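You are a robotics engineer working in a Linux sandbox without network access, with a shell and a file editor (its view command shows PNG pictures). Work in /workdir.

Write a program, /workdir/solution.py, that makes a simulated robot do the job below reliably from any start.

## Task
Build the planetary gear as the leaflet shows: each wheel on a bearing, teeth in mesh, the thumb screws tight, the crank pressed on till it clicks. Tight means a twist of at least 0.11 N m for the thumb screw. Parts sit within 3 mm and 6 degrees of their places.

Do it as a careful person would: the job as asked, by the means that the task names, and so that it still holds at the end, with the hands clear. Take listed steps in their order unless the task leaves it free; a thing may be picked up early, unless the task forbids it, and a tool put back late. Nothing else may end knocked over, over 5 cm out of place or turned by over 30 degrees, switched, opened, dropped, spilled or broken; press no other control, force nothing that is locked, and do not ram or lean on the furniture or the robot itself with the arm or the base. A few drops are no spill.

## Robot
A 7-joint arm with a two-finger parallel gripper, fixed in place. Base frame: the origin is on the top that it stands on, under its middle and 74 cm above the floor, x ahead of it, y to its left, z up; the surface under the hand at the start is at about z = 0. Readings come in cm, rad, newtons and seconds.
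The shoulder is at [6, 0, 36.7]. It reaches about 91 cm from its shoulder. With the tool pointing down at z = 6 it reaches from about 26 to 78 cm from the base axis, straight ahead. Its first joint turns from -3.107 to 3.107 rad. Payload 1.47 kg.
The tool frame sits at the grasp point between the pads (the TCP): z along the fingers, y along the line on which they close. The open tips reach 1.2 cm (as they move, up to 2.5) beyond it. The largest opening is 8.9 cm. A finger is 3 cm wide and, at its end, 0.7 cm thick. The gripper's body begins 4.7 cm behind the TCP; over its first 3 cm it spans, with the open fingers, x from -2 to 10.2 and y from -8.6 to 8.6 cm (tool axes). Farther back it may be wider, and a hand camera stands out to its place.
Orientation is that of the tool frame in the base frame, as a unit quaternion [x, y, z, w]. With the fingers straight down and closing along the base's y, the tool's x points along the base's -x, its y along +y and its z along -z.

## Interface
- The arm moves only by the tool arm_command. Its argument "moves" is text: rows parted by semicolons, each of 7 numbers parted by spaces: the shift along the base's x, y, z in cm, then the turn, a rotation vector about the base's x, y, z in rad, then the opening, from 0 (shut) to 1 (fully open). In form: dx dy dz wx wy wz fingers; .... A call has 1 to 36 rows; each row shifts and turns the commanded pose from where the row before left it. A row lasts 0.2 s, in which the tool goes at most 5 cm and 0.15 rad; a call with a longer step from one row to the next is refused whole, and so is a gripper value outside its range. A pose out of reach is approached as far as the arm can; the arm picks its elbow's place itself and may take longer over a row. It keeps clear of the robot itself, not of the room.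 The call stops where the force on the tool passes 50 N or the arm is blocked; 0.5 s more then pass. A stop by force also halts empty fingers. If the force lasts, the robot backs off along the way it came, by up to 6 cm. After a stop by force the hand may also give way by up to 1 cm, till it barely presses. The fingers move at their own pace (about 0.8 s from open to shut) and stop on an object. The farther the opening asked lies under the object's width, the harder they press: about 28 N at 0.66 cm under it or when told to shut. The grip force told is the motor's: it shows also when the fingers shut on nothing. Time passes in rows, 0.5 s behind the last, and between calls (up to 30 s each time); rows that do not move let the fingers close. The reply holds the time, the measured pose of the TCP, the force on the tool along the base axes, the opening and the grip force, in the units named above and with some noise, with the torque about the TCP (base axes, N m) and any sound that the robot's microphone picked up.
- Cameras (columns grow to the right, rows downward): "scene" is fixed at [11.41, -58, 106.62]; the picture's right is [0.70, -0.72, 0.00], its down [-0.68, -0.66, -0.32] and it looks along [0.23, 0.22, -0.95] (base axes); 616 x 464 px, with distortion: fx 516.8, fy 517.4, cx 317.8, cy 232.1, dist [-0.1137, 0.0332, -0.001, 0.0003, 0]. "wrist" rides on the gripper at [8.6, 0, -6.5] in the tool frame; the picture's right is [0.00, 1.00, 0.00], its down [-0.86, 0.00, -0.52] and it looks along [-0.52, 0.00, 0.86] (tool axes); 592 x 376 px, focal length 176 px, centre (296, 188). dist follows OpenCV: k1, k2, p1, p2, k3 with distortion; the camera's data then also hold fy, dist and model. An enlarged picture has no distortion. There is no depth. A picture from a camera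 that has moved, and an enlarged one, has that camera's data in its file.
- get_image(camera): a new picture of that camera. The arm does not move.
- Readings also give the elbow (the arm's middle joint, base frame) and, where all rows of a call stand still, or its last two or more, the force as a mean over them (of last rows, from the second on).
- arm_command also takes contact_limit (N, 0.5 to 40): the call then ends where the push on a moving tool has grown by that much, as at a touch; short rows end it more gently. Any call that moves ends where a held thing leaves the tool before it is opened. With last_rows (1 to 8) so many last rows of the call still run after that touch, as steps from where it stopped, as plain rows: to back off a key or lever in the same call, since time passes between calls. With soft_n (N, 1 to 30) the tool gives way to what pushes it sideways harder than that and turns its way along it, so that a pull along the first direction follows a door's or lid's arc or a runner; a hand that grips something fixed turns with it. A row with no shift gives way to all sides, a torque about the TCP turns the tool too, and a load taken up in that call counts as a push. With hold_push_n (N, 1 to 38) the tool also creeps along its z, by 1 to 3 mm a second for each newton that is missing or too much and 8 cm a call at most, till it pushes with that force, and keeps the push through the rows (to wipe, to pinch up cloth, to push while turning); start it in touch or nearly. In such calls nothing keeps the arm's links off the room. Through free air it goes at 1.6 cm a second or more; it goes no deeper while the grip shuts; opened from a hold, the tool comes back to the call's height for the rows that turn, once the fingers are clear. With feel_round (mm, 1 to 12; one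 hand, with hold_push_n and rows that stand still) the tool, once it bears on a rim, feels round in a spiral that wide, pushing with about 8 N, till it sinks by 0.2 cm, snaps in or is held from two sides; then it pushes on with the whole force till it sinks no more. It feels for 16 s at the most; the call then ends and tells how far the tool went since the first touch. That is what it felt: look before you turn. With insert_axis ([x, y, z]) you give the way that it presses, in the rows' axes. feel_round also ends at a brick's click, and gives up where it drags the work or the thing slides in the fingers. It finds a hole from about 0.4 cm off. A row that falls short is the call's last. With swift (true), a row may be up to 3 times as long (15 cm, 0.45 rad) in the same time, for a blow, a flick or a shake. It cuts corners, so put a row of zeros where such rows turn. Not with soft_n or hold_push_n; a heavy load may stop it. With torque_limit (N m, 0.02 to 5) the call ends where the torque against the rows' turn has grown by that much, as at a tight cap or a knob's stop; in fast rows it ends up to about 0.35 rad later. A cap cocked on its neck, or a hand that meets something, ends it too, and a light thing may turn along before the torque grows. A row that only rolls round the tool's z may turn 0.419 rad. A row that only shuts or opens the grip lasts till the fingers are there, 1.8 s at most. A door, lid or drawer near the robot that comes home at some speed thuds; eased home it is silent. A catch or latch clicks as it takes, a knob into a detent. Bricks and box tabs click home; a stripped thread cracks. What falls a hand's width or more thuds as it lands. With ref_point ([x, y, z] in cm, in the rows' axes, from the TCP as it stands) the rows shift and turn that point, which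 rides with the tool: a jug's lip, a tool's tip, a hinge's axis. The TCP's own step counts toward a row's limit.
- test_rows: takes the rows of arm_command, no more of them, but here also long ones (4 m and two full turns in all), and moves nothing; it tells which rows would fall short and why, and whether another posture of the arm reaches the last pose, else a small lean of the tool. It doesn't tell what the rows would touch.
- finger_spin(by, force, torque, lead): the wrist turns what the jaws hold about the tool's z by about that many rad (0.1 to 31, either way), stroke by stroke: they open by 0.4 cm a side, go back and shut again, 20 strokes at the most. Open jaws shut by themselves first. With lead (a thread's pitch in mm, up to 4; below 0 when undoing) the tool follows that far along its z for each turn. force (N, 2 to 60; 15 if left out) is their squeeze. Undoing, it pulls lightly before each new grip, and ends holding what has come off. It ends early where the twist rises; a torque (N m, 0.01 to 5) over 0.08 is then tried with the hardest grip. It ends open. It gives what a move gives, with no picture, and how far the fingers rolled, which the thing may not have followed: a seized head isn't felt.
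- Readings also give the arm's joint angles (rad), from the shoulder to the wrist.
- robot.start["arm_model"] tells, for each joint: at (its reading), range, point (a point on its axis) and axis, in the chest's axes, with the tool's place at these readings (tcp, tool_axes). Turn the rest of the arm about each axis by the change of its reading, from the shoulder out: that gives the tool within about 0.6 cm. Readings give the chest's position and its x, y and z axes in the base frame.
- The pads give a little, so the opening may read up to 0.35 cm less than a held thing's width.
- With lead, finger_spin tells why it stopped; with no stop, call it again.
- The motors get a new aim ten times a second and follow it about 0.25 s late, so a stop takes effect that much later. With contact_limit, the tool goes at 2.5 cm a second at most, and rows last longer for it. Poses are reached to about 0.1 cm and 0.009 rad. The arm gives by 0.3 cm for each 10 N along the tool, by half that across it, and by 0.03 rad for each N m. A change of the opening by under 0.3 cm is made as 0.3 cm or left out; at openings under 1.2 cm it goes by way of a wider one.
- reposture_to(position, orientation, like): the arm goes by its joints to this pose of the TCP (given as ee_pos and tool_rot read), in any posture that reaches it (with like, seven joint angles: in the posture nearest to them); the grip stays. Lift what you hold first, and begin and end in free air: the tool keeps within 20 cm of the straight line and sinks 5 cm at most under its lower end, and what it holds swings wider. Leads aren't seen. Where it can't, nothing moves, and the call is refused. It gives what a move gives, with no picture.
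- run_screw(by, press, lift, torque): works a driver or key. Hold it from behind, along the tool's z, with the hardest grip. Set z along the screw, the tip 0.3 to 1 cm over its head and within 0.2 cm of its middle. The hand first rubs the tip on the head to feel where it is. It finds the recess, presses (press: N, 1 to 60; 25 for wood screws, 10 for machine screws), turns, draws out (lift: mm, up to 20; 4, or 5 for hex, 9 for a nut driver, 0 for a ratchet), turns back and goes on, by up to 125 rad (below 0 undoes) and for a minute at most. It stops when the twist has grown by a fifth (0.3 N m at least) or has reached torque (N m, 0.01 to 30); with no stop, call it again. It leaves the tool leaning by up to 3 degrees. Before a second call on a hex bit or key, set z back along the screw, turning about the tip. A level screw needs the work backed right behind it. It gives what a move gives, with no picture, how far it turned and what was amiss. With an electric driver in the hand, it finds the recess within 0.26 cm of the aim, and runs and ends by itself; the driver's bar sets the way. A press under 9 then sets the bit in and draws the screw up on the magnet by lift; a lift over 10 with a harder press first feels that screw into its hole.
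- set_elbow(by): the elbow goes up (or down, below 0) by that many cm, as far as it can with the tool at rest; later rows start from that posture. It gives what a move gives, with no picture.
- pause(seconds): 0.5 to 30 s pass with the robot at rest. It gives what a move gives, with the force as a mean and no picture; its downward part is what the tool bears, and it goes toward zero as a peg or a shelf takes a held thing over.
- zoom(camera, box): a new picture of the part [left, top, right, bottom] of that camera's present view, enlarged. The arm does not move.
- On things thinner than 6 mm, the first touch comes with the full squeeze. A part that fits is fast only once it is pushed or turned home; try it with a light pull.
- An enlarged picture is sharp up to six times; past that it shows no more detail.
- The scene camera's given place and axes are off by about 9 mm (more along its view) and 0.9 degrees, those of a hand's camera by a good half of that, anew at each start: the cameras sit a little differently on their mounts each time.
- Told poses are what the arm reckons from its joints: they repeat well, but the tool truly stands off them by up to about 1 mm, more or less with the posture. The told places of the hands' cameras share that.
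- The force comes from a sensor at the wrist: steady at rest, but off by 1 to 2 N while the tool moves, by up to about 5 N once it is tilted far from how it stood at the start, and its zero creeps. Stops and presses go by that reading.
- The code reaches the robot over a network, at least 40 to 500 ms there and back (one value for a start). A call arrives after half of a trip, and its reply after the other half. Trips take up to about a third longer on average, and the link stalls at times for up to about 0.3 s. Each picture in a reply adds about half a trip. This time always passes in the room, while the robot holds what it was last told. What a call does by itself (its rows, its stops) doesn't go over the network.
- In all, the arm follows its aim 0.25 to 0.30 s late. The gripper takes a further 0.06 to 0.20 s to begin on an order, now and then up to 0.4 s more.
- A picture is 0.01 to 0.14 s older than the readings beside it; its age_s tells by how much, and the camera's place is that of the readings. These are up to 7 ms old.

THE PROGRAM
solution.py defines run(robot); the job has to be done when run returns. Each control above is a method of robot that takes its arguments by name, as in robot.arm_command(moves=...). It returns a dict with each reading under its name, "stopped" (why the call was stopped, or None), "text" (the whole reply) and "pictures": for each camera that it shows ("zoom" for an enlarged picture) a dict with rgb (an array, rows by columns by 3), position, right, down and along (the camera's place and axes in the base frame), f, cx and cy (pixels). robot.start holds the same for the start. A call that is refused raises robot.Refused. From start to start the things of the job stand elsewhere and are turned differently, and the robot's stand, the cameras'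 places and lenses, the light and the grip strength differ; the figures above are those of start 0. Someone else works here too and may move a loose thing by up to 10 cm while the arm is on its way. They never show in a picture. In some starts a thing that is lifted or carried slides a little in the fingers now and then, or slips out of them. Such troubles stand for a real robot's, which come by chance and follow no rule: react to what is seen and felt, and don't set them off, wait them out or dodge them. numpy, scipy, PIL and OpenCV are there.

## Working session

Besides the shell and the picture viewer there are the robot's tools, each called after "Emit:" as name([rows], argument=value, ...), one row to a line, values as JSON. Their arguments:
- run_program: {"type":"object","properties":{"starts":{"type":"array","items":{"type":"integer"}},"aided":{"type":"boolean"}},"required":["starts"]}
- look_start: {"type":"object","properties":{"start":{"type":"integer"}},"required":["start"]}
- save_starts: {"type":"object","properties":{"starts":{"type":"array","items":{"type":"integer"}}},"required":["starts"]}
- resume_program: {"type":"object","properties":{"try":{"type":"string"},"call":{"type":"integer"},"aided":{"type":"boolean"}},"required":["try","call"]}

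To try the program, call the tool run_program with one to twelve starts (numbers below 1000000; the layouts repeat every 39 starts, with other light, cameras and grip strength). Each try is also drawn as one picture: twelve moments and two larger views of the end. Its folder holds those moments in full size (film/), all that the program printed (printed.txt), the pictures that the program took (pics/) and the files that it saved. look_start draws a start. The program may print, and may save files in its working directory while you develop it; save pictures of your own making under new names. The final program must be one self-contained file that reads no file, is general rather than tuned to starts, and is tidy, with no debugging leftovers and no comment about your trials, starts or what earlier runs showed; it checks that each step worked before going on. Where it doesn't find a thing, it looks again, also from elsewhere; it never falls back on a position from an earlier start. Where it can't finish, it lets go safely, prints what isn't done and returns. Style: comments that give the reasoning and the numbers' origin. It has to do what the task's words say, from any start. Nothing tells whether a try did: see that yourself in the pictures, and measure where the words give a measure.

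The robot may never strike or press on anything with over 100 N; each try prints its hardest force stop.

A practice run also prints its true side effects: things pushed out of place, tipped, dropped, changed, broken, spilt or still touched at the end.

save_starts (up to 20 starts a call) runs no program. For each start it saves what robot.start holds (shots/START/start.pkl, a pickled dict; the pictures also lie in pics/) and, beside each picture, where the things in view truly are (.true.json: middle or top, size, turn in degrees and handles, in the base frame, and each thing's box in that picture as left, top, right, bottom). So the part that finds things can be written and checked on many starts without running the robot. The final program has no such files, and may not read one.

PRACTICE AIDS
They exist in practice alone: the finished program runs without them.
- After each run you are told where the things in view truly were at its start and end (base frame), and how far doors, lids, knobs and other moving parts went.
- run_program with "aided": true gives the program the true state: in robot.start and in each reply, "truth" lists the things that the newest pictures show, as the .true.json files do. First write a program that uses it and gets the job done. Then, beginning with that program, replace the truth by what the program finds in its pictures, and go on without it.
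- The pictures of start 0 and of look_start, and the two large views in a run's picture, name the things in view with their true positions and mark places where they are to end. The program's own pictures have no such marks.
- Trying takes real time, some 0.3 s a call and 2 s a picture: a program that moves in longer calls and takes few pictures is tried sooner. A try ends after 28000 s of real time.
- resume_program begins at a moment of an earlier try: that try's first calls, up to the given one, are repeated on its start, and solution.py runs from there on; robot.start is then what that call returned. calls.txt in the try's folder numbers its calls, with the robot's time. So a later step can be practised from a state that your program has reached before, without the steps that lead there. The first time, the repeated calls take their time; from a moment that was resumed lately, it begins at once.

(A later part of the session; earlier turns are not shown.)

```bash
        heights = self.heights(thing)
        for goals_for in self.ways_to_move(thing, heights):
            pick = self.plan(thing, grasps_of(thing), goals_for, heights)
            note("plan", thing.kind, goals_for.__name__, pick)
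            if pick:
                self.pick(thing, pick)
                goals = goals_for(pick.grasp)
                if thing.kind == "screw" and goals[0][2, 2] > 0.9:
                    self.stand_in_rack(goals)
                else:
                    self.set_down(self.carry(goals, 3.0))
                return True
        return False

    def fetch(self, kind, goals):
        """Ends holding a part of that kind along its axis, so that it can be put at one of the goals."""
        passed_over = []
        for _ in range(10):
            thing = self.find(kind, passed_over)
            if thing is None and not passed_over:
                raise Lost(f"no {kind} is to be found")
            if thing is None:   # each of them is hemmed in
                in_the_way = [other for other in self.neighbours(passed_over[0], 9) if other.measured and other.merit]
                if not any(self.move_part(other) for other in in_the_way[:4]):
                    raise Trouble(f"the fingers cannot get at the {kind}")
                passed_over = []
                continue
            for reach in (3.0, 9.0):
                self.measure_neighbours(thing, reach)
                plumb = [grasp for grasp in grasps_of(thing) if grasp.plumb]
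                pick = self.plan(thing, plumb, lambda grasp: goals, self.heights(thing))
                note("plan", kind, "direct", pick)
                if pick:
                    return self.pick(thing, pick)
                if self.move_part(thing):
                    break
            else:
                passed_over.append(thing)
        raise Trouble(f"the {kind} could not be stood up")

    def tap_in(self, T, mouth, depth):
        """Tries the held screw's tip on spots ever farther round T, the tool's pose with the tip
        `mouth` down its hole, till it goes in by `depth`. Dragging it would swing it in the pads."""
        arm = self.arm
        along, across = unit(np.cross(T[:3, 1], Z)), T[:3, 1]
        grid = [np.array([i + j / 2, 0.87 * j]) * 0.1 for i in range(-6, 7) for j in range(-3, 4)]
        arm.settle(shift(0, 0, mouth + 0.3) @ T)
        # The picture that found the hole is least sure along the camera's view.
        for a, b in sorted(grid, key=lambda spot: np.hypot(spot[0], 1.6 * spot[1]))[:36]:
            over = shift(a * along + b * across) @ T
            arm.follow([shift(0, 0, T[2, 3] + mouth + 0.3 - arm.position[2]) @ arm.pose,
                        shift(0, 0, mouth + 0.3) @ over, shift(0, 0, mouth + 0.3) @ over,
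                        shift(0, 0, mouth - depth - 0.15) @ over], 0.3, contact_limit=2.5)
            note("tap", np.array([a, b]), arm.position - T[:3, 3] - mouth * Z)
            if not self.holding():
                break
            if arm.position[2] < T[2, 3] + mouth - depth:
                return
        raise Trouble("the screw's tip did not find the hole")

    def stand_in_rack(self, goals):
        """A screw cannot stand by itself, and it is taken aslant from where it lies: the rack holds
        it while the hand changes its grip."""
        arm = self.arm
        goal = self.carry(goals, RACK_DEPTH + 6.0)
        bosses = apply(self.kit, np.vstack([cylinder(1.0, RACK_TOP, RACK_TOP, at, 8) for at in RACK_SOCKETS]))
        views, covers = [], []
        for hover in (6.0, 3.0):
            arm.move(shift(0, 0, RACK_DEPTH + hover) @ goal @ inv(self.held.pose))
            views.append(arm.look(bosses[norm(bosses - goal[:3, 3], axis=1) < 3]))
            covers.append(arm.fingers_in(views[-1]) | silhouette(views[-1], arm.pose @ self.held.pose, self.held.solid))
        cues = [unhidden(cue, cover) for cue, cover in zip(grey_cues(views, socket_curves), covers)]
        socket, share = refine(cues, goal, shift(goal[:3, 3]), (0.25, 0.25, 0.12, 1e-4, 1e-4, 1e-4), (20, 12, 8, 5, 3, 2))
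        note("socket", share, socket, goal, views)
        self.check_hold()
        self.tap_in((socket if share > 0.4 else goal) @ inv(self.held.pose), RACK_DEPTH, 0.4)
        arm.probe(shift(0, 0, -0.6) @ arm.pose, 2.5, 0.3)
        self.things.append(self.let_go())
        arm.lift(3.5)


EOF
cat > src/75_fit.py <<'EOF'
# ---------------------------------------------------------------- putting parts in their places

class Fitter(Fetcher):
    """Brings a held part down onto its seat, and presses it home if it is a tight fit."""

    def locate(self):
        """Measures the base anew from where the hand is: it can creep on the mat, and the arm's
        own error differs by a millimetre from posture to posture."""
        arm = self.arm
        view = arm.look(apply(self.base, np.vstack([polar(6.8, angles(12), TRACK_TOP), PINS + PIN_TOP * Z])))
        low = high = arm.fingers_in(view)
        if self.held:
            low = high = low | silhouette(view, arm.pose @ self.held.pose, self.held.solid)
        for part in self.built[1:]:
            mask = silhouette(view, self.base @ part.pose, part.solid)
            low, high = low | mask, high | mask if part.kind in ("sun", "screw", "crank") else high
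        track, pins = grey_cues([view], track_curves, pin_curves)
        x, share = fit_edges([unhidden(track, low), unhidden(pins, high)], lambda x: level(self.base, x), np.zeros(4),
                             np.array([0.2, 0.2, 0.1, 0.01]), (8, 5, 3, 2, 2))
        note("locate", x, share, view)
        if share > 0.4:
            self.base = level(self.base, x)

    def loading_step(self, down):
        """Under load the arm springs mostly about its shoulder, so outwards as well as up, and
        would drag the base along. This step of the aim adds load and no side force."""
        lever = self.arm.position - self.arm.kin.shoulder
        return down * np.r_[0.8 * lever[2] * lever[:2] / (lever[:2] @ lever[:2]), -1]

    def stir(self, radius, axis, twist_by, load=0.2):
        """Bears lightly on the part and takes it once round a small circle, turning it to and fro
        about its axis, so that its chamfers catch; then lets the load and the side force off."""
        arm = self.arm
        arm.rest()
        zero, start, step = arm.force, arm.pose, self.loading_step(load)
        poses = [shift(step)] + [shift(step + polar(radius, a)) @ about(axis, twist_by * np.sin(a) * Z) for a in angles(8)]
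        arm.follow([P @ start for P in poses + [shift(step)] * 3])
        force = arm.force - zero
        note("stir", radius, arm.position - start[:3, 3], force)
        arm.rows([np.r_[np.clip(0.025 * force * [1, 1, 0], -0.2, 0.2) - self.loading_step(0.04 * force[2]), 0, 0, 0]])

    def push(self, seat, limit, stride=0.35):
        """From a light touch, pushes straight down in short steps till the TCP bottoms at the
        height `seat` or the force reaches the limit; then eases off. Returns the height left."""
        arm = self.arm
        arm.rest()
        zero, spring, loading = arm.force, np.zeros(3), 1.0
        for _ in range(40):
            force, before = arm.force - zero, arm.position
            if force[2] > limit or before[2] < seat - 0.35:
                break
            down = np.clip((limit + 1 - force[2]) * 0.04, 0.08, stride)   # the arm yields 0.4 mm/N
            if loading < 0.2 and before[2] > seat + 0.9:
                down = 0.7
            step = self.loading_step(loading * down) - (1 - loading) * down * Z
            step[:2] += np.clip(0.02 * force[:2], -0.15, 0.15)
            stopped = arm.rows([np.r_[step, 0, 0, 0], np.zeros(6), np.zeros(6)])
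            spring = np.zeros(3) if stopped else spring + step - (arm.position - before)
            loading = np.clip(1 - 1.5 * (before - arm.position)[2] / down, 0, 1)
            note("step", arm.position[2] - seat, arm.force - zero, arm.position[:2], arm.opening)
            if stopped and LET_SLIP not in stopped:
                break
            if loading > 0.6 and arm.force[2] - zero[2] > force[2] + 10 * down and arm.position[2] < seat + 0.15:
                break
        left = arm.position[2] - seat
        arm.rows([np.r_[-spring / 3, 0, 0, 0]] * 3)
        return left

    def press(self, part, spot, opening, start, limit=44):
        """Presses a part home with the finger tips on a spot of it, which stands at most `start`
        above its place. Returns how far above its place the spot ended."""
        arm, heights = self.arm, self.heights()
        heights.clear(apply(self.base @ part.pose, spot), 0.7)   # a pin may rise between the tips

        def tool(roll):
            tips = apply(self.base @ part.pose, spot)
            return shift(tips + tip_reach(opening) * Z) @ turn((heading(arm.kin.shoulder - tips) + roll) * Z) @ turn(PI * X)

        # The tips hold best against side forces that run across their closing axis.
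        roll = min(PI + angles(24), key=lambda a: self.strain(shift(0, 0, 0.2) @ tool(a), (opening,), heights) + 2 * abs(np.sin(a)))
        hover = shift(0, 0, start + 2.0) @ tool(roll)
        arm.lift(max(0.5, hover[2, 3] - arm.position[2]))
        arm.grip(opening)
        if norm(hover[:3, 3] - arm.position) < 2 and abs(arm.joints - arm.kin.inverse(hover)).max() < 1.7 and part.kind != "crank":
            arm.move(hover)
        else:
            self.travel(hover)
        self.locate()
        T = tool(roll)
        arm.settle(shift(0, 0, start + 0.4) @ T)
        arm.probe(shift(0, 0, -0.4) @ T, 3)
        left = self.push(T[2, 3], limit)
        arm.lift(start + 2.0 - left, 1.0)
        note("pressed", left)
        return left

    def work_in(self, seat, step):
        """Lowers the held part onto its seat, stirring it where it catches, till it is down or a
        tight fit has taken hold of it. Returns the height left."""
        arm = self.arm
        T = self.base @ seat @ inv(self.held.pose)
        arm.settle(shift(0, 0, step.entry + 0.3) @ T)
        radius = 0.18
        for _ in range(7):
            before = arm.position[2] - T[2, 3]
            arm.probe(shift(0, 0, -before - 0.4) @ arm.pose, 3)
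            left = arm.position[2] - T[2, 3]
            note("lowered", left, (arm.position - T[:3, 3])[:2])
            if left < 0.2 or radius > 0.4 or not self.holding():
                break
            self.stir(radius, apply(self.base, seat[:3, 3]), step.twist * radius / 0.18, 0.3 if step.bites else 0.2)
            if arm.position[2] - T[2, 3] < step.bites:
                break
            radius += 0.08 * (arm.position[2] - T[2, 3] > before - 0.6)
        return self.push(T[2, 3], 9, 0.25)


EOF
cat > src/80_build.py <<'EOF'
# ---------------------------------------------------------------- the leaflet's steps

# place: of the part's underside, in the plate's frame; turns: how many headings are alike;
# entry: the height above that place at which the part can first touch; hover: from where the
# pins are in sight past it; bites: the height under which a tight fit holds it (0 for a loose
# one); twist: how far to turn it to and fro where it catches; tips: where the finger tips bear
# on it to press it home, and their opening.
Step = collections.namedtuple("Step", "kind place turns entry hover bites twist tips", defaults=(0, 0, None))
SPACER_SEAT = COLLAR_TOP + 0.7
CARRIER_SEAT = SPACER_SEAT + 2.2
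SUN_SHOULDER, SUN_TOP = COLLAR_TOP + 5.35, COLLAR_TOP + 6.6
STEPS = (
    [Step("bearing", at + COLLAR_TOP * Z, 24, top - COLLAR_TOP, 6.1, top - COLLAR_TOP - 0.17, 0, (0.7, 1.2))
     for at, top in zip([np.zeros(3), *PINS], [CENTRE_PIN_TOP] + 3 * [PIN_TOP])]
    + [Step("planet", pin + COLLAR_TOP * Z, 12, 3.6, 6.8, 0.65, 0, (1.4, 1.2)) for pin in PINS]
    + [Step("sun", COLLAR_TOP * Z, 12, 3.1, 6.8, 0.65, 0.07, (6.6, 0.15)),
       Step("ring", TRACK_TOP * Z, 36, 3.7, 7.5, 0, 0.025)]
    + [Step("spacer", pin + SPACER_SEAT * Z, 24, 2.9, 6.5) for pin in PINS]
    + [Step("carrier", CARRIER_SEAT * Z, 3, 3.7, 6.0, 0, 0.03)]
    + [Step("screw", pin + (PIN_TOP - 1.0) * Z, 24, 1.0, 5.5) for pin in PINS]
    + [Step("crank", SUN_SHOULDER * Z, 1, 1.25, 4.0, 1.1, 0, (1.27, 1.2))])


class Builder(Fitter):
    def planets_heading(self):
        """The mean heading of the planets' teeth, from their pattern of colour round each pin."""
        view = self.picture_of(apply(self.base, polar(6.5, angles(12), 4.0)), 20)
        if view is None:
            raise Trouble("the planets cannot be seen")
        colour, around = colourfulness(view.rgb, "planet"), angles(360)
        teeth = [(sample(colour, view.project(apply(self.base, pin + polar(1.9, around, COLLAR_TOP + 0.9)))[None])[0]
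                  * np.exp(12j * around)).mean() for pin in PINS]
        note("teeth", np.degrees(np.angle(teeth) / 12), np.abs(teeth), view)
        return np.angle(sum(teeth)) / 12

    def seats(self, step):
        """The poses in which the part is right. Of 12 : 12 : 36 teeth, a gap has to face a tooth."""
        yaw = PIN_ANGLES[0] if step.kind == "carrier" else 0
        if step.kind in ("sun", "ring"):
            planets = self.planets_heading()
            yaw = PI / 12 - planets if step.kind == "sun" else (planets - PI / 12) / 3
        return [shift(step.place) @ turn((yaw + a) * Z) for a in angles(step.turns)]

    def fit(self, step):
        seats = self.seats(step)
        self.fetch(step.kind, [self.base @ seat for seat in seats])
        seat = inv(self.base) @ self.carry([self.base @ seat for seat in seats], step.hover)
        self.locate()
        if step.kind == "screw":
            return self.screw_in(seat, step)
        left = self.work_in(seat, step)
        note("worked", step.kind, left)
        if not self.holding() or not -0.3 < left < max(step.bites + 0.1, 0.3):
            raise Trouble(f"the {step.kind} stopped {left:.1f} cm above its place")
        self.let_go()
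        part = Thing(step.kind, seat)
        self.built.append(part)
        if step.tips:
            for _ in range(3):
                left = self.press(part, step.tips[0] * Z, step.tips[1], max(left, 0) + 0.3)
                if left < 0.15:
                    break
            if abs(left) > 0.3:
                self.built.remove(part)
                raise Trouble(f"pressed down, the {step.kind} was {left:.1f} cm off its height")
        else:
            self.arm.lift(step.entry + 1.5)
        note("built", part)

    def screw_in(self, seat, step):
        arm = self.arm
        self.tap_in(self.base @ seat @ inv(self.held.pose), step.entry, 0.15)

    def recover(self):
        """Leaves the hand empty and clear after a trouble, and looks at what has become of things."""
        arm = self.arm
        if self.held and not self.holding():
            self.held, self.scene = None, arm.position
        if self.held:
            arm.lift(3.0)
            kind, heights = self.held.kind, self.heights()
            spots = self.spots_for(kind, arm.position, heights)
            goals = [resting(kind, up, spot, a) for up in (self.grasp.up, Z) for spot in spots for a in angles(12)]
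            goal = self.best_goal(self.held.pose, self.grasp.width, goals, heights, 1.0)[1]
            if goal is None:
                raise Trouble(f"there is nowhere to put the {kind} down")
            self.travel(shift(0, 0, 3) @ goal @ inv(self.held.pose))
            self.set_down(goal)
            return
        arm.lift(max(0.5, 15 - arm.position[2]))
        if self.scene is not None:
            self.survey_round(self.scene, 11)

    def do(self, step):
        """Does a step, setting things straight and trying again after each trouble."""
        troubled = False
        for _ in range(8):
            try:
                if troubled:
                    self.recover()
                return self.fit(step)
            except Lost:
                raise
            except (Trouble, self.robot.Refused) as trouble:
                print(f"{step.kind}: {trouble}")
                note("TROUBLE", trouble)
                troubled = True
        raise Trouble(f"the {step.kind} could not be fitted")


EOF
python3 - <<'EOF'
def sub(p,a,b):
    s=open(p).read(); assert a in s,(p,a); open(p,'w').write(s.replace(a,b,1))
sub('/workdir/src/10_head.py','''def note(''','''class Lost(Trouble):
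    """A part has been looked for everywhere in vain."""


def note(''')
sub('/workdir/src/20_kit.py','RACK_TOP, RACK_HOLE, RACK_BOSS = 1.94, 0.27, 0.6','RACK_TOP, RACK_DEPTH = 1.94, 1.0\nRACK_HOLE, RACK_BOSS = 0.27, 0.6      # radii of a socket')
sub('/workdir/src/45_findkit.py','''def grey_cues(''','''def socket_curves(view, T):
    """The mouth of a socket of the rack, with T at its bottom."""
    return joined([rim(view, T, RACK_HOLE, RACK_DEPTH, 1, count=36), rim(view, T, RACK_BOSS, RACK_DEPTH, 0, count=36)])


def grey_cues(''')
EOF
cat > dev/hooks.py <<'EOF'
# ---- development only
import pickle, time, sys, os, traceback
from PIL import Image
np.set_printoptions(suppress=True,precision=2,linewidth=200)
USUAL={'stopped','text','t','ee_pos','tool_rot','contact_force','mean force','wrist_torque','opening','gripper_force','joint angles','elbow',"joints allow a turn about the tool's z of",'chest position','chest axes','pictures','truth'}
class Spy:
    def __init__(s,robot): s._r=robot; s.start=robot.start; s.Refused=robot.Refused; s.n=0; s.truth=robot.start.get('truth'); s.log=open('log.txt','w'); s.t=0
    def __getattr__(s,k):
        f=getattr(s._r,k)
        def g(**a):
            s.n+=1; r=f(**a)
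            if r.get('truth'): s.truth=r['truth']
            if 'ee_pos' in r:
                s.t=r['t']; m=a.get('moves',''); extra={i:j for i,j in r.items() if i not in USUAL}
                tail=r['text'].split(']]')[-1].strip().replace('\n',' | ').replace('the force on the tool changed by as much as was asked','touch').split('; the commanded')[0]
                s.log.write(f"{s.n} {k[:7]} {m.count(';')+1} {dict((i,j) for i,j in a.items() if i not in('moves','like','position','orientation')) or ''} t{r['t']} {r['ee_pos']} F{r['contact_force']} T{r['wrist_torque']} o{r['opening']} g{r['gripper_force']} q{np.round(r['joint angles'],1).tolist()} {tail} {extra or ''}\n".replace(', ',' '))
                if extra: say('EXTRA',extra)
            else: s.log.write(f"{s.n} {k}\n")
            s.log.flush(); return r
        return g
SPY=None; W=None; LAST=[None]
def six(T): return np.r_[T[:3,3],rotvec(T)]
def say(*a):
    SPY.log.write('# '+' '.join(str(np.round(x,2)) if isinstance(x,(float,np.ndarray)) else str(x) for x in a)+'\n'); SPY.log.flush()
def draw(name,view,pts):
    im=cv2.resize(view.picture['rgb'],None,fx=2,fy=2,interpolation=cv2.INTER_CUBIC)
    for u in np.clip(view.project(pts),-9,5e3)*2-.5: cv2.circle(im,(int(round(u[0])),int(round(u[1]))),1,(255,0,255),-1)
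    Image.fromarray(im).save(name+'.jpg',quality=88)
def curve(kind,view,pose): return apply(pose,(seal_curves(view,pose) if kind=='bearing' else outline(view,pose,SHAPES[kind],0,spacing=8))[0])
def note(what,*a):
    if SPY is None: return
    n=SPY.n
    if what=='examine':
        say(what,n,a[0],float(a[1]),'merit',float(a[3].merit),(inv(W.kit)@(a[3].pose if a[2] is None else a[2]))[:3,3],*(() if a[2] is None else ('tilt',np.degrees(slant(a[2])))))
        if all(a[4]): dump(f'ex{n}',dict(kind=a[0],thing=tdump(a[3]),views=[vdump(v) for v in a[4]],pose=a[2],kit=W.kit))
        if a[2] is not None: draw(f'ex{n}',a[4][0],curve(a[0],a[4][0],a[2]))
    elif what=='fit':
        kind,g,pose,old,pivot,view=a; say('fit',n,kind,float(g),six(inv(pivot)@pose@inv(old)@pivot))
        dump(f'fit{n}',dict(kind=kind,pose=pose,old=old,pivot=pivot,view=vdump(view),tool=W.arm.pose,opening=W.arm.opening,kit=W.kit)); draw(f'fit{n}',view,curve(kind,view,pose))
    elif what=='locate':
        say(what,n,a[0][:3],round(a[0][3],3),float(a[1])); view=a[2]; T=level(W.base,a[0])
        dump(f'loc{n}',dict(view=vdump(view),kit=W.base,x=a[0],tool=W.arm.pose,opening=W.arm.opening,held=tdump(W.held),built=[tdump(t) for t in W.built[1:]]))
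        draw(f'loc{n}',view,apply(T,np.vstack([track_curves(view,T)[0],pin_curves(view,T)[0][::3]])))
    elif what=='socket':
        say(what,n,float(a[0]),(a[1]-a[2])[:3,3]); dump(f'soc{n}',dict(views=[vdump(v) for v in a[3]],goal=a[2],socket=a[1],held=tdump(W.held),tool=W.arm.pose))
        for i,v in enumerate(a[3]): draw(f'soc{n}_{i}',v,apply(a[1],socket_curves(v,a[1])[0]))
    elif what=='teeth': say(what,n,a[0],a[1]); dump(f'teeth{n}',dict(view=vdump(a[2]),base=W.base)); Image.fromarray(a[2].picture['rgb']).save(f'teeth{n}.png')
    elif what=='picked': say(what,a[0],a[1],six(a[2]@inv(a[3])))
    elif what=='plan': say(what,a[0],a[1],a[2] and ('cost',round(float(a[2].grasp.cost),2),'open',round(a[2].opening,2),'z.up',round(float(a[2].grasp.pose[:3,2]@a[2].grasp.up),2),'cam',round(float(a[2].grasp.pose[:3,0]@a[2].grasp.up),2)))
    elif what=='survey': say(what,len(a[0]),[(t.kind[:3],*np.round(apply(inv(W.kit),t.middle)[:2]).astype(int).tolist(),round(float(t.merit),1)) for t in a[1] if t.merit>.25])
    elif what=='built': say('BUILT',a[0].kind,'t',SPY.t,'base',(inv(W.kit)@W.base)[:3,3],round(heading((inv(W.kit)@W.base)[:3,0]),3))
    else: say(what,*a)
def dump(name,obj): pickle.dump(obj,open(name+'.pkl','wb'))
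def vdump(v): return dict(picture=v.picture,mount=np.r_[(inv(v.told)@v.camera)[:3,3],rotvec(inv(v.told)@v.camera)],gains=v.gains)
def tdump(t): return None if t is None else dict(t.__dict__)
def tload(d):
    if d is None: return None
    t=object.__new__(Thing); t.__dict__.update(d); return t
def save(w,name):
    a=w.arm; say('CHECKPOINT',name,'call',SPY.n)
    dump('cp_'+name,dict(n=SPY.n,start={k:v for k,v in SPY.start.items()},arm=dict(reply=a.reply,asked=a.asked,bias=a.bias,mount=a.mount,gains=a.gains),kit=w.kit,base=w.base,things=[tdump(t) for t in w.things],built=[tdump(t) for t in w.built],held=tdump(w.held),
       grasp=w.grasp and tuple(w.grasp),rest=dict(scene=w.scene,refuted=w.refuted)))
def begin(robot,cls,path=None):
    global SPY,W
    SPY=Spy(robot)
    if path is None:
        W=cls(SPY); return W
    d=pickle.load(open(path,'rb')); SPY.start=d['start']; SPY.n=d['n']; W=w=cls(SPY); w.arm.__dict__.update(d['arm']); w.set_kit(d['kit'])
    w.things=[tload(t) for t in d['things']]; w.built=[tload(t) for t in d['built']] or w.built; w.base=d.get('base',w.kit); w.held=tload(d['held']); w.__dict__.update(d['rest']); w.maps=Survey(w.kit)
    w.grasp=d.get('grasp') and Grasp(*d['grasp'])
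    w.arm.rest(); return w
def shot(w,name,centre,r):
    v=w.arm.look(np.array(centre)+np.vstack([polar(r,angles(8)),[r*Z*.5,-r*Z*.5]])); Image.fromarray(v.picture['rgb']).save(name+'.png'); dump(name,vdump(v)); return v
def which():
    return int(os.getcwd().rsplit('start',1)[1]) if 'start' in os.getcwd() else -1
EOF
./build.sh dev/hooks.py; cat dev/t_survey.py dev/t_meas.py; python3 - <<'EOF'
import pickle
d=pickle.load(open('/workdir/runs/006_start3/data.pkl','rb')); print({k:type(v) for k,v in d.items()})
EOF
cat dev/e4.py
```

```text
import sys; sys.path.insert(0,'/workdir/dev')
from off import *
ims=[]
for s in STARTS:
    D=data(s); t0=time.time(); S=Survey(D['kit'])
    for b,d in D['survey']: S.add(b,vload(d))
    T=S.things(); out={}
    tr=[t for t in D['truth'] if t['name'] in KIND]+[t for t,_ in D['close'] if t['name']=='crank']
    for th in sorted(T,key=lambda t:-t.merit):
        d=min(norm((np.array(t['centre'])-th.middle)[:2]) for t in tr if KIND[t['name']]==th.kind)
        k=apply(inv(D['kit']),th.middle)
        out.setdefault(th.kind,[]).append(f"{th.merit:.2f}"+(f"/{d:.1f}" if d<2.5 else f"X({k[0]:.0f},{k[1]:.0f})"))
    print(s,round(time.time()-t0,1),' | '.join(k[:3]+' '+' '.join(v) for k,v in sorted(out.items())))
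    if s in (2,12): ims+=[Image.fromarray(np.clip(S.maps[n][::-1]*f,0,255).astype(np.uint8)) for n,f in(('stripes',6000),('seal',300))]
mont(ims,'v/a.png',2,0.7)
import sys; sys.path.insert(0,'/workdir/dev')
from off import *
kinds=sys.argv[1].split(','); ims=[]; R={}
for s in STARTS:
    D=data(s)
    for t,V in D['close']:
        k=KIND[t['name']]
        if k not in kinds: continue
        views=[vload(d) for d in V]; c=np.array(t['centre']); near=c+[0.3,-0.3,0]; near[2]=1.6; t0=time.time()
        T,g=measure(k,views,near,D['kit'])
        if T is None: print(s,k,'none'); continue
        m=apply(T,(0,0,np.vstack(SHAPES[k])[:,2].max()/2)); R.setdefault(k,[]).append((s,T,V))
        print(f"{s}{k[:2]} g{g:.2f} t{np.degrees(slant(T)):.0f}/{t.get('tilt')} d{norm((m-c)[:2]):.2f},{(m-c)[2]:.2f}",f"y{wrap(np.degrees(heading(T[:3,0]))-t['yaw'],10):.1f}" if k=='ring' else '',end='| ')
        v=views[-1]; p=(seal_curves(v,T) if k=='bearing' else outline(v,T,SOLIDS[k],0))[0]; im=overlay(v,apply(T,p),2)
        u=v.project(apply(T,p))*2; cc=(u.min(0)+u.max(0))/2; r=np.ptp(u,axis=0).max()*0.56
        ims.append(Image.fromarray(im).crop((cc[0]-r,cc[1]-r,cc[0]+r,cc[1]+r)).resize((int(sys.argv[2]),)*2,Image.LANCZOS))
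mont(ims,'v/a.png',int(sys.argv[3])); pickle.dump(R,open('/tmp/fits.pkl','wb'))
{'kit': <class 'numpy.ndarray'>, 'survey': <class 'list'>, 'close': <class 'list'>, 'truth': <class 'list'>, 'start': <class 'dict'>}
TILES=[(x,x+16,y,y+22) for y,xs in ((-25,(-37,-21,-5,11,27)),(-3,(27,11,-5,-21,-37))) for x in xs]
def run(robot):
    t0=time.time(); truth=robot.start['truth']; robot=Spy(robot); w=Workplace(robot); arm=w.arm
    w.find_kit(); w.calibrate(); print('cal',arm.mount,w.kit[:3,3],np.degrees(rotvec(w.kit)[2]).round(2))
    b=[t for t in truth if t['name']=='skate bearing']; print('bearings',apply(inv(w.kit),[t['centre'] for t in b]).mean(0),time.time()-t0)
    S=[]
    for box in TILES:
        v=w.picture_of(apply(w.kit,block(box,0,2)),27)
        if v is None: print('no tile',box)
        else: S.append((box,vdump(v)))
    C=[]
    best=(0,)
    for box,d in S:
        v=View(d['picture'],d['mount'],d['gains']); g,_=v.from_above(colourfulness(v.rgb,'crank'),w.kit,box,1.5,0.2); g=cv2.GaussianBlur(g,(0,0),5); g[:,int((33-box[0])/.2) if box[0]>20 else 999:]=0; r,c=np.unravel_index(g.argmax(),g.shape)
        best=max(best,(g.max(),box[0]+c*.2,box[2]+r*.2))
    items=[t for t in truth if t['name']!='skate bearing' and (t['name']!='planet gear' or t['tilt']>3)]+[dict(name='crank',centre=apply(w.kit,(*best[1:],1.6)),size=[11,0,0])]+b[:1]+[t for t in truth if t['name']=='planet gear' and t['tilt']<=3][:1]
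    items.sort(key=lambda t:apply(inv(w.kit),t['centre'])[0])
    for t in items:
        c=np.array(t['centre']); r=max(t['size'])/2+0.8; pts=c+np.vstack([polar(r,angles(8)),[[0,0,t['size'][2]/2]]])
        try:
            V=[w.picture_of(pts,max(15,11+1.5*r))]
            if V[0] is None: print('no view',t['name']); continue
            V.append(w.picture_beside(pts))
            C.append((t,[vdump(v) for v in V if v is not None]))
        except Trouble as e: print(e)
    dump('data',dict(kit=w.kit,survey=S,close=C,truth=truth,start={k:v for k,v in robot.start.items()})); print('done',time.time()-t0)
```

```bash
cd /workdir; ls; ls src dev runs; wc -l src/*.py; nproc
```

```text
__pycache__
build.sh
dev
mont.py
pics
runs
shots
sol.py
solution.py
src
start0
v
dev:
cal0.py
e1.py
e2.py
e3.py
e4.py
e5.py
e6.py
e7.py
e8.py
e9.py
geo1.py
geo2.py
geo3.py
geo4.py
hooks.py
kin.py
off.py
shapefit.py
t_meas.py
t_survey.py
tools.py
x0_cam.npy
x0_ee.npy
x0_mix.npy
xlib.py
xp.py

runs:
002_start0
003_start13
004_start0
005_start1
005_start19
006_start0
006_start10
006_start12
006_start16
006_start17
006_start2
006_start3
006_start4
006_start6
006_start8
007_start3
008_start3
009_start3
010_start3
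011_start3
012_start3

src:
10_head.py
20_kit.py
30_arm.py
40_view.py
45_findkit.py
46_survey.py
47_measure.py
50_map.py
55_grasps.py
60_job.py
70_handle.py
72_fetch.py
75_fit.py
80_build.py
  104 src/10_head.py
   98 src/20_kit.py
  225 src/30_arm.py
  172 src/40_view.py
   73 src/45_findkit.py
  134 src/46_survey.py
  276 src/47_measure.py
   75 src/50_map.py
   72 src/55_grasps.py
  229 src/60_job.py
  159 src/70_handle.py
  162 src/72_fetch.py
  117 src/75_fit.py
  110 src/80_build.py
 2006 total
2
```

```bash
cd /workdir; cat src/10_head.py src/20_kit.py src/30_arm.py
```

```text
"""Builds the planetary gear of the leaflet from its loose parts.

Lengths are in cm, angles in rad, forces in N. A pose is a 4 x 4 matrix in the base frame.
The sizes of the kit and of the hand were measured in enlarged pictures; where things lie
is always taken from the pictures of the present run.
"""
import collections
import functools
import itertools

import cv2
import numpy as np
from scipy.optimize import least_squares, minimize
from scipy.spatial.transform import Rotation

X, Y, Z = np.eye(3)
PI = np.pi
inv = np.linalg.inv
norm = np.linalg.norm
rad = np.radians


class Trouble(Exception):
    """A step did not work; the message says what was seen or felt."""


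class Lost(Trouble):
    """A part has been looked for everywhere in vain."""


def note(*items):
    pass


# ---------------------------------------------------------------- poses

def shift(*offset):
    T = np.eye(4)
    T[:3, 3] = np.ravel(offset)
    return T


def turn(vector):
    T = np.eye(4)
    T[:3, :3] = cv2.Rodrigues(np.asarray(vector, float))[0]
    return T


def twist(six):
    """A small move given as three shifts and a rotation vector."""
    return shift(six[:3]) @ turn(six[3:6])


def about(point, vector):
    return shift(point) @ turn(vector) @ shift(-np.asarray(point))


def apply(T, points):
    return np.asarray(points, float) @ T[:3, :3].T + T[:3, 3]


def rotvec(T):
    return Rotation.from_matrix(T[:3, :3]).as_rotvec()


def first(items):
    return items[0]


def unit(v):
    return v / max(norm(v), 1e-9)


def wrap(angle, period=2 * PI):
    return (angle + period / 2) % period - period / 2


def heading(v):
    return np.arctan2(v[1], v[0])


def polar(radius, angle, z=0.0):
    angle = np.asarray(angle, float)
    return np.stack([radius * np.cos(angle), radius * np.sin(angle), z + 0 * angle], -1)


def angles(n, period=2 * PI):
    return np.arange(n) * period / n


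def slant(T):
    """Angle between the z axis of a pose and the vertical."""
    return np.arccos(np.clip(T[2, 2], -1, 1))


def swing(a, b):
    """Rotation vector of the shortest turn from direction a to direction b."""
    axis = np.cross(a, b)
    return unit(axis) * np.arctan2(norm(axis), np.dot(a, b))


DOWN = turn(PI * Y)  # the tool with its fingers straight down


# ---------------------------------------------------------------- the kit
# Kit frame: origin on the table under the centre pin, x along the mat towards the screw
# rack, y towards the single planet pin and the leaflets.

MAT = (-31.0, 31.0, -20.0, 13.0)       # x from, x to, y from, y to
MAT_TOP = 0.8
TABLE_EDGE = -24.0
PLATE, PLATE_TOP = (-7.5, 7.5, -7.5, 7.5), 2.8
TRACK_RADII, TRACK_TOP = (5.8, 6.4), 3.0   # the white track that carries the ring gear
PIN_ANGLES = rad([90, 210, 330])
PINS = polar(3.6, PIN_ANGLES)          # pitch radii of sun and planet: 2 x 12 teeth x 3 mm / 2
PIN_TOP, PIN_HOLE = 6.64, 0.25
CENTRE_PIN_TOP = 6.1
COLLAR_TOP = 3.05                      # the bearings rest on a collar round each pin
BEARING_PEGS = [(x, -15.0) for x in (-27.5, -22.0, -16.5, -11.0)]
SPACER_PEGS = [(x, -6.0) for x in (15.0, 20.0, 25.0)]
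RACK = (13.5, 26.5, -13.9, -12.1)
RACK_SOCKETS = [(x, -13.0) for x in (15.0, 20.0, 25.0)]
RACK_TOP, RACK_DEPTH = 1.94, 1.0
RACK_HOLE, RACK_BOSS = 0.27, 0.6      # radii of a socket
LABEL = (-29.9, -19.7, -19.5, -17.9)
# The plate under the robot, in the base frame: from and to along x, y and z.
STAND = ((-15, 15), (-13.5, 23), (0, 10.5))


def prism(outline, low, high):
    outline = np.asarray(outline, float)[:, :2]
    return np.vstack([np.c_[outline, np.full(len(outline), z)] for z in (low, high)])


def cylinder(radius, low, high, centre=(0, 0), sides=32):
    return prism(polar(radius, angles(sides))[:, :2] + np.asarray(centre)[:2], low, high)


def turned(profile, centre=(0, 0)):
    """A convex body of revolution from its (radius, height) corners."""
    return np.vstack([polar(radius, angles(32), z) + (*centre, 0) for radius, z in profile])


def block(box, low, high):
    x0, x1, y0, y1 = box
    return prism([(x0, y0), (x1, y0), (x1, y1), (x0, y1)], low, high)


def edges_of(box, low, high):
    x0, x1, y0, y1 = box
    return [block(side, low, high) for side in ((x0, x1, y0, y0), (x0, x1, y1, y1), (x0, x0, y0, y1), (x1, x1, y0, y1))]


def inside(box, points, margin=0.0):
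    x, y = points[..., 0], points[..., 1]
    return ((x > box[0] - margin) & (x < box[1] + margin)
            & (y > box[2] - margin) & (y < box[3] + margin))


def wheel():
    """A 12-tooth wheel with a tooth along x; the teeth end in roofs that guide them into mesh."""
    flank = [(1.4, 0.23), (1.7, 0.26), (1.9, 0.21), (2.1, 0.06)]
    tooth = np.vstack([prism(flank + [(r, -w) for r, w in flank], 0.25, 1.15),
                       block((1.4, 2.08, -0.03, 0.03), 0, 1.4)])
    return [cylinder(1.48, 0, 1.4)] + [apply(turn(a * Z), tooth) for a in angles(12)]


def spoke(length, half_width, low, high):
    return np.vstack([block((0, length, -half_width, half_width), low, high),
                      cylinder(half_width, low, high, (length, 0))])


# Each part is a union of convex pieces, in a frame at the middle of its underside, z up.
SHAPES = {
    "bearing": [cylinder(1.1, 0, 0.7)],
    "planet": wheel(),
    "sun": wheel() + [cylinder(1.0, 1.4, 5.35), turned([(0.71, 5.35), (0.71, 6.36), (0.6, 6.6)])],
    "ring": [cylinder(6.56, 0, 1.6, sides=72)],
    "spacer": [turned([(0.61, 0), (0.655, 0.04), (0.655, 2.17), (0.61, 2.21)])],
    "carrier": [cylinder(1.83, 0.03, 0.77)] + [apply(turn(a * Z), spoke(3.6, 1.03, 0.03, 0.77))
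                                               for a in angles(3)],
    "screw": [cylinder(0.22, 0, 1.25), cylinder(0.6, 1.25, 1.5), cylinder(0.95, 1.5, 2.52)],
    "crank": [turned([(1.17, 0), (1.3, 0.14), (1.3, 1.13), (1.17, 1.27)]),
              np.vstack([block((0, 4.95, -0.69, 0.69), 0.14, 1.13), block((0, 4.95, -0.55, 0.55), 0, 1.27)]),
              turned([(0.74, 0), (0.88, 0.14), (0.88, 1.13), (0.74, 1.27)], (4.95, 0))],
}
# The crank's knob is black, so it is no part of the green outline.
KNOB = [cylinder(0.47, 1.27, 1.55, (4.95, 0)),
        turned([(0.47, 1.55), (0.76, 1.95), (0.76, 3.84), (0.58, 4.12)], (4.95, 0))]
RING_WALL = (5.1, 6.55)                    # from the tips of its teeth to its outside
SOLIDS = dict(SHAPES, crank=SHAPES["crank"] + KNOB, ring=[
    prism([polar(r, a + s * PI / 36) for r in RING_WALL for s in (-1, 1)], 0, 1.6) for a in angles(36)])
SOLIDS["base"] = ([block(PLATE, MAT_TOP, PLATE_TOP), cylinder(0.42, PLATE_TOP, CENTRE_PIN_TOP)]
                  + [cylinder(0.42, PLATE_TOP, PIN_TOP, pin) for pin in PINS]
                  + [apply(turn(a * Z), block((*TRACK_RADII, -0.6, 0.6), PLATE_TOP, TRACK_TOP)) for a in angles(36)])
PLANET_BORE, PLANET_POCKET = 0.73, 1.1     # radii of the hole in its top and in its underside
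SEAL = (0.605, 0.914)                      # radii of the dark ring on a bearing's face
# Hue of the coloured parts in degrees, and how far it may be off.
HUES = {"planet": (44, 11), "sun": (356, 14), "ring": (221, 25), "spacer": (40, 15),
        "carrier": (20, 11), "crank": (130, 30)}


# ---------------------------------------------------------------- the hand and the arm

FULL_OPENING = 8.88
PAD_HALF, PAD_CORNER = 1.5, 0.45
# The hand camera as it is meant to sit: place in the tool frame; right, down and along.
CAMERA = shift(8.63, 0, -6.44) @ turn(-0.5439 * Y) @ turn(PI / 2 * Z)


def tip_reach(opening):
    """How far the finger tips lie beyond the TCP: they swing on links of 6.3 cm."""
    return 2.5 - 6.3 + np.sqrt(6.3 ** 2 - (opening / 2 - 0.6) ** 2)


def box_points(x, y, z, spacing):
    axes = [np.linspace(a, b, int(abs(b - a) / spacing) + 2) for a, b in (x, y, z)]
    grid = np.stack(np.meshgrid(*axes, indexing="ij"), -1)
    shell = np.ones(grid.shape[:3], bool)
    shell[1:-1, 1:-1, 1:-1] = False
    return grid[shell]


@functools.lru_cache(maxsize=None)
def finger_pieces(opening):
    """Points on the pad, its backing and its link, for both fingers, in the tool frame."""
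    y, tip = opening / 2, tip_reach(opening)
    pad = box_points((-PAD_HALF, PAD_HALF), (y, y + 0.75), (tip - 3.9, tip), 0.4)
    centre = np.c_[np.sign(pad[:, 0]) * (PAD_HALF - PAD_CORNER), pad[:, 1],
                   np.full(len(pad), tip - PAD_CORNER)]
    corner = (abs(pad[:, 0]) > PAD_HALF - PAD_CORNER) & (pad[:, 2] > tip - PAD_CORNER)
    out = (pad - centre)[corner]
    pad[corner] = centre[corner] + out * np.minimum(1, PAD_CORNER / norm(out, axis=1))[:, None]
    backing = box_points((-0.95, 0.95), (y + 0.75, y + 1.4), (tip - 4.9, tip - 1.05), 0.5)
    elbow = [np.interp(opening, (0, 4.4, FULL_OPENING), v) for v in ((5, 7, 8.4), (-3.7, -4.9, -6.9))]
    link = np.vstack([np.linspace((x, y + 1.5, tip - 4.1), (x, *elbow), 10) for x in (-0.8, 0, 0.8)])
    return [piece * [1, side, 1] for side in (1, -1) for piece in (pad, backing, link)]


@functools.lru_cache(maxsize=None)
def hand_points(opening):
    """Points on the fingers, and on the rest of the hand, in the tool frame."""
    body = np.vstack([box_points((-2.3, 2.3), (-5.1, 5.1), (-8, -4.6), 1.5),
                      box_points((-3.8, 3.8), (-5.1, 5.1), (-25, -9), 2.5),
                      box_points((6.7, 10.3), (-1.6, 1.6), (-9.2, -5.2), 1.5),
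                      box_points((-5.9, -3.5), (-2.2, 2.2), (-12, -7.7), 1.5)])
    return np.vstack(finger_pieces(opening)), body


class Kinematics:
    """The arm's joints, from robot.start["arm_model"]."""

    def __init__(self, start):
        model = start["arm_model"]
        self.at = np.array(model["at"])
        self.range = np.array(model["range"])
        self.points = np.array(model["point"]) + start["chest position"]
        self.axes = np.array([unit(np.array(a, float)) for a in model["axis"]])
        self.tool = told_pose(start)
        self.shoulder = self.points[0]
        self.hand_length = abs((self.tool[:3, 3] - self.points[5]) @ self.tool[:3, 2])

    def forward(self, q):
        """The tool's pose, and a point and the axis of each joint."""
        R, t = np.eye(3), np.zeros(3)
        points, axes = np.empty((7, 3)), np.empty((7, 3))
        for i in range(7):
            points[i], axes[i] = R @ self.points[i] + t, R @ self.axes[i]
            R = R @ cv2.Rodrigues(self.axes[i] * (q[i] - self.at[i]))[0]
            t = points[i] - R @ self.points[i]
        T = shift(t)
        T[:3, :3] = R
        return T @ self.tool, points, axes

    def inverse(self, T):
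        """Joint angles with the elbow straight up and some room to every limit, or None."""
        wrist = T[:3, 3] - self.hand_length * T[:3, 2] - self.shoulder
        if norm(wrist) > 72.5:   # upper arm, forearm and wrist offset in line
            return None
        q = np.array([heading(wrist), 0.6, 0, 1.8, 0, 0.8, 0])
        D = inv(self.forward(q)[0]) @ T
        q[6] = np.arctan2(D[1, 0] - D[0, 1], D[0, 0] + D[1, 1])
        free = [0, 1, 3, 4, 5, 6]
        for _ in range(40):
            now, points, axes = self.forward(q)
            spin = cv2.Rodrigues(T[:3, :3] @ now[:3, :3].T)[0].ravel()
            error = np.r_[T[:3, 3] - now[:3, 3], 25 * spin]
            if norm(error) < 0.03:
                q[[4, 6]] = wrap(q[[4, 6]])
                spare = np.minimum(q - self.range[:, 0], self.range[:, 1] - q).min()
                # Under 0.5 rad at the elbow the arm is all but stretched and cannot correct.
                return q if spare > 0.06 and q[3] > 0.5 else None
            J = np.r_[np.cross(axes, now[:3, 3] - points).T, 25 * axes.T][:, free]
            step = J.T @ np.linalg.solve(J @ J.T + np.eye(6), error)
            q[free] += step * min(1, 0.4 / abs(step).max())
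        return None

    def link_points(self, q):
        """Points on the underside of the forearm and the wrist, which are 5.5 cm in radius."""
        _, p, _ = self.forward(q)
        spine = np.vstack([np.linspace(p[3], p[4], 8), np.linspace(p[5], p[6], 3)])
        around = np.vstack([polar(5.5, angles(8), -2), [[0, 0, -5.5]]])
        return (spine[:, None] + around).reshape(-1, 3)


def told_pose(reply):
    T = shift(reply["ee_pos"])
    T[:3, :3] = Rotation.from_quat(reply["tool_rot"]).as_matrix()
    return T


LET_SLIP = "left the tool"   # in the robot's words for a stop


class Arm:
    """The robot's controls, in poses and widths."""

    def __init__(self, robot):
        self.robot = robot
        self.reply = robot.start
        self.kin = Kinematics(robot.start)
        self.asked = FULL_OPENING
        self.bias = np.zeros(6)       # what the camera's told place adds to the tool's
        self.mount = np.zeros(6)      # how the camera truly sits on its told place
        self.gains = np.ones(3)       # white balance of the hand camera

    @property
    def pose(self):
        T = told_pose(self.reply)
        return shift(self.bias[:3]) @ about(T[:3, 3], self.bias[3:]) @ T

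    @property
    def position(self):
        return self.pose[:3, 3]

    @property
    def joints(self):
        return np.array(self.reply["joint angles"])

    @property
    def opening(self):
        return self.reply["opening"]

    @property
    def force(self):
        return np.array(self.reply["contact_force"])

    def rows(self, steps, **options):
        """Runs steps of (shift, rotation vector); returns why the arm stopped, or None."""
        fingers = float(np.clip(self.asked / FULL_OPENING, 0, 1))
        for at in range(0, len(steps), 36):
            text = ";".join(" ".join(f"{v:.4f}" for v in (*step, fingers))
                            for step in steps[at:at + 36])
            self.reply = self.robot.arm_command(moves=text, **options)
            if self.reply["stopped"]:
                return self.reply["stopped"]
        return None

    def follow(self, poses, stride=4.5, **options):
        """Goes through the poses, `stride` cm and 0.14 rad a row at most."""
        steps, last = [], self.pose
        for T in poses:
            move, spin = T[:3, 3] - last[:3, 3], rotvec(T @ inv(last))
            count = int(max(norm(move) / stride, norm(spin) / 0.14)) + 1
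            steps += [np.r_[move, spin] / count] * count
            last = T
        return self.rows(steps, **options)

    def move(self, T, stride=3.0):
        stopped = self.follow([T], stride)
        if stopped and LET_SLIP in stopped and self.asked > 0:   # open fingers left what they pressed on
            stopped = self.follow([T], stride)
        if stopped:
            raise Trouble(f"a move was stopped: {stopped}")

    def settle(self, T):
        """Goes to T and takes out what is left of the error; the joints stick within 0.6 mm."""
        for _ in range(3):
            self.move(T)
            if norm(T[:3, 3] - self.position) < 0.07 and norm(rotvec(T @ inv(self.pose))) < 0.008:
                break

    def probe(self, T, limit, stride=0.4):
        """Goes to T slowly, till the push grows by `limit`; tells whether it touched."""
        return bool(self.follow([T], stride, contact_limit=limit))

    def lift(self, by, stride=1.5):
        self.move(shift(0, 0, by) @ self.pose, stride)

    def grip(self, width):
        if width != self.asked:
            self.asked = width
            self.rows([np.zeros(6)])

    def rest(self):
        self.rows([np.zeros(6)] * 2)

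    def reposture(self, T, q):
        told = about(T[:3, 3], -self.bias[3:]) @ T
        self.reply = self.robot.reposture_to(
            position=(told[:3, 3] - self.bias[:3]).tolist(),
            orientation=Rotation.from_matrix(told[:3, :3]).as_quat().tolist(), like=q.tolist())

    def camera(self, T=None):
        """A view without a picture: what the hand camera would see with the tool at T."""
        lens = dict(self.robot.start["pictures"]["wrist"])
        told = (self.pose if T is None else T) @ CAMERA
        lens.update(right=told[:3, 0], down=told[:3, 1], along=told[:3, 2], position=told[:3, 3])
        return View(lens, self.mount)

    def fingers_in(self, view):
        return silhouette(view, self.pose, finger_pieces(round(self.opening, 1)))

    def zoom(self, box):
        picture = self.robot.zoom(camera="wrist", box=[int(round(v)) for v in box])["pictures"]["zoom"]
        return View(picture, self.mount, self.gains)

    def look(self, points):
        """An enlarged picture that holds the points; six times is the most that is sharp."""
        wide = self.camera()
        pixels = wide.project(points)
        low, high = pixels.min(0), pixels.max(0)
        size = wide.size * np.clip(((high - low + 4) / wide.size).max(), 1 / 6, 1)
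        middle = np.clip((low + high) / 2, size / 2, wide.size - size / 2)
        return self.zoom(np.r_[middle - size / 2, middle + size / 2])
```

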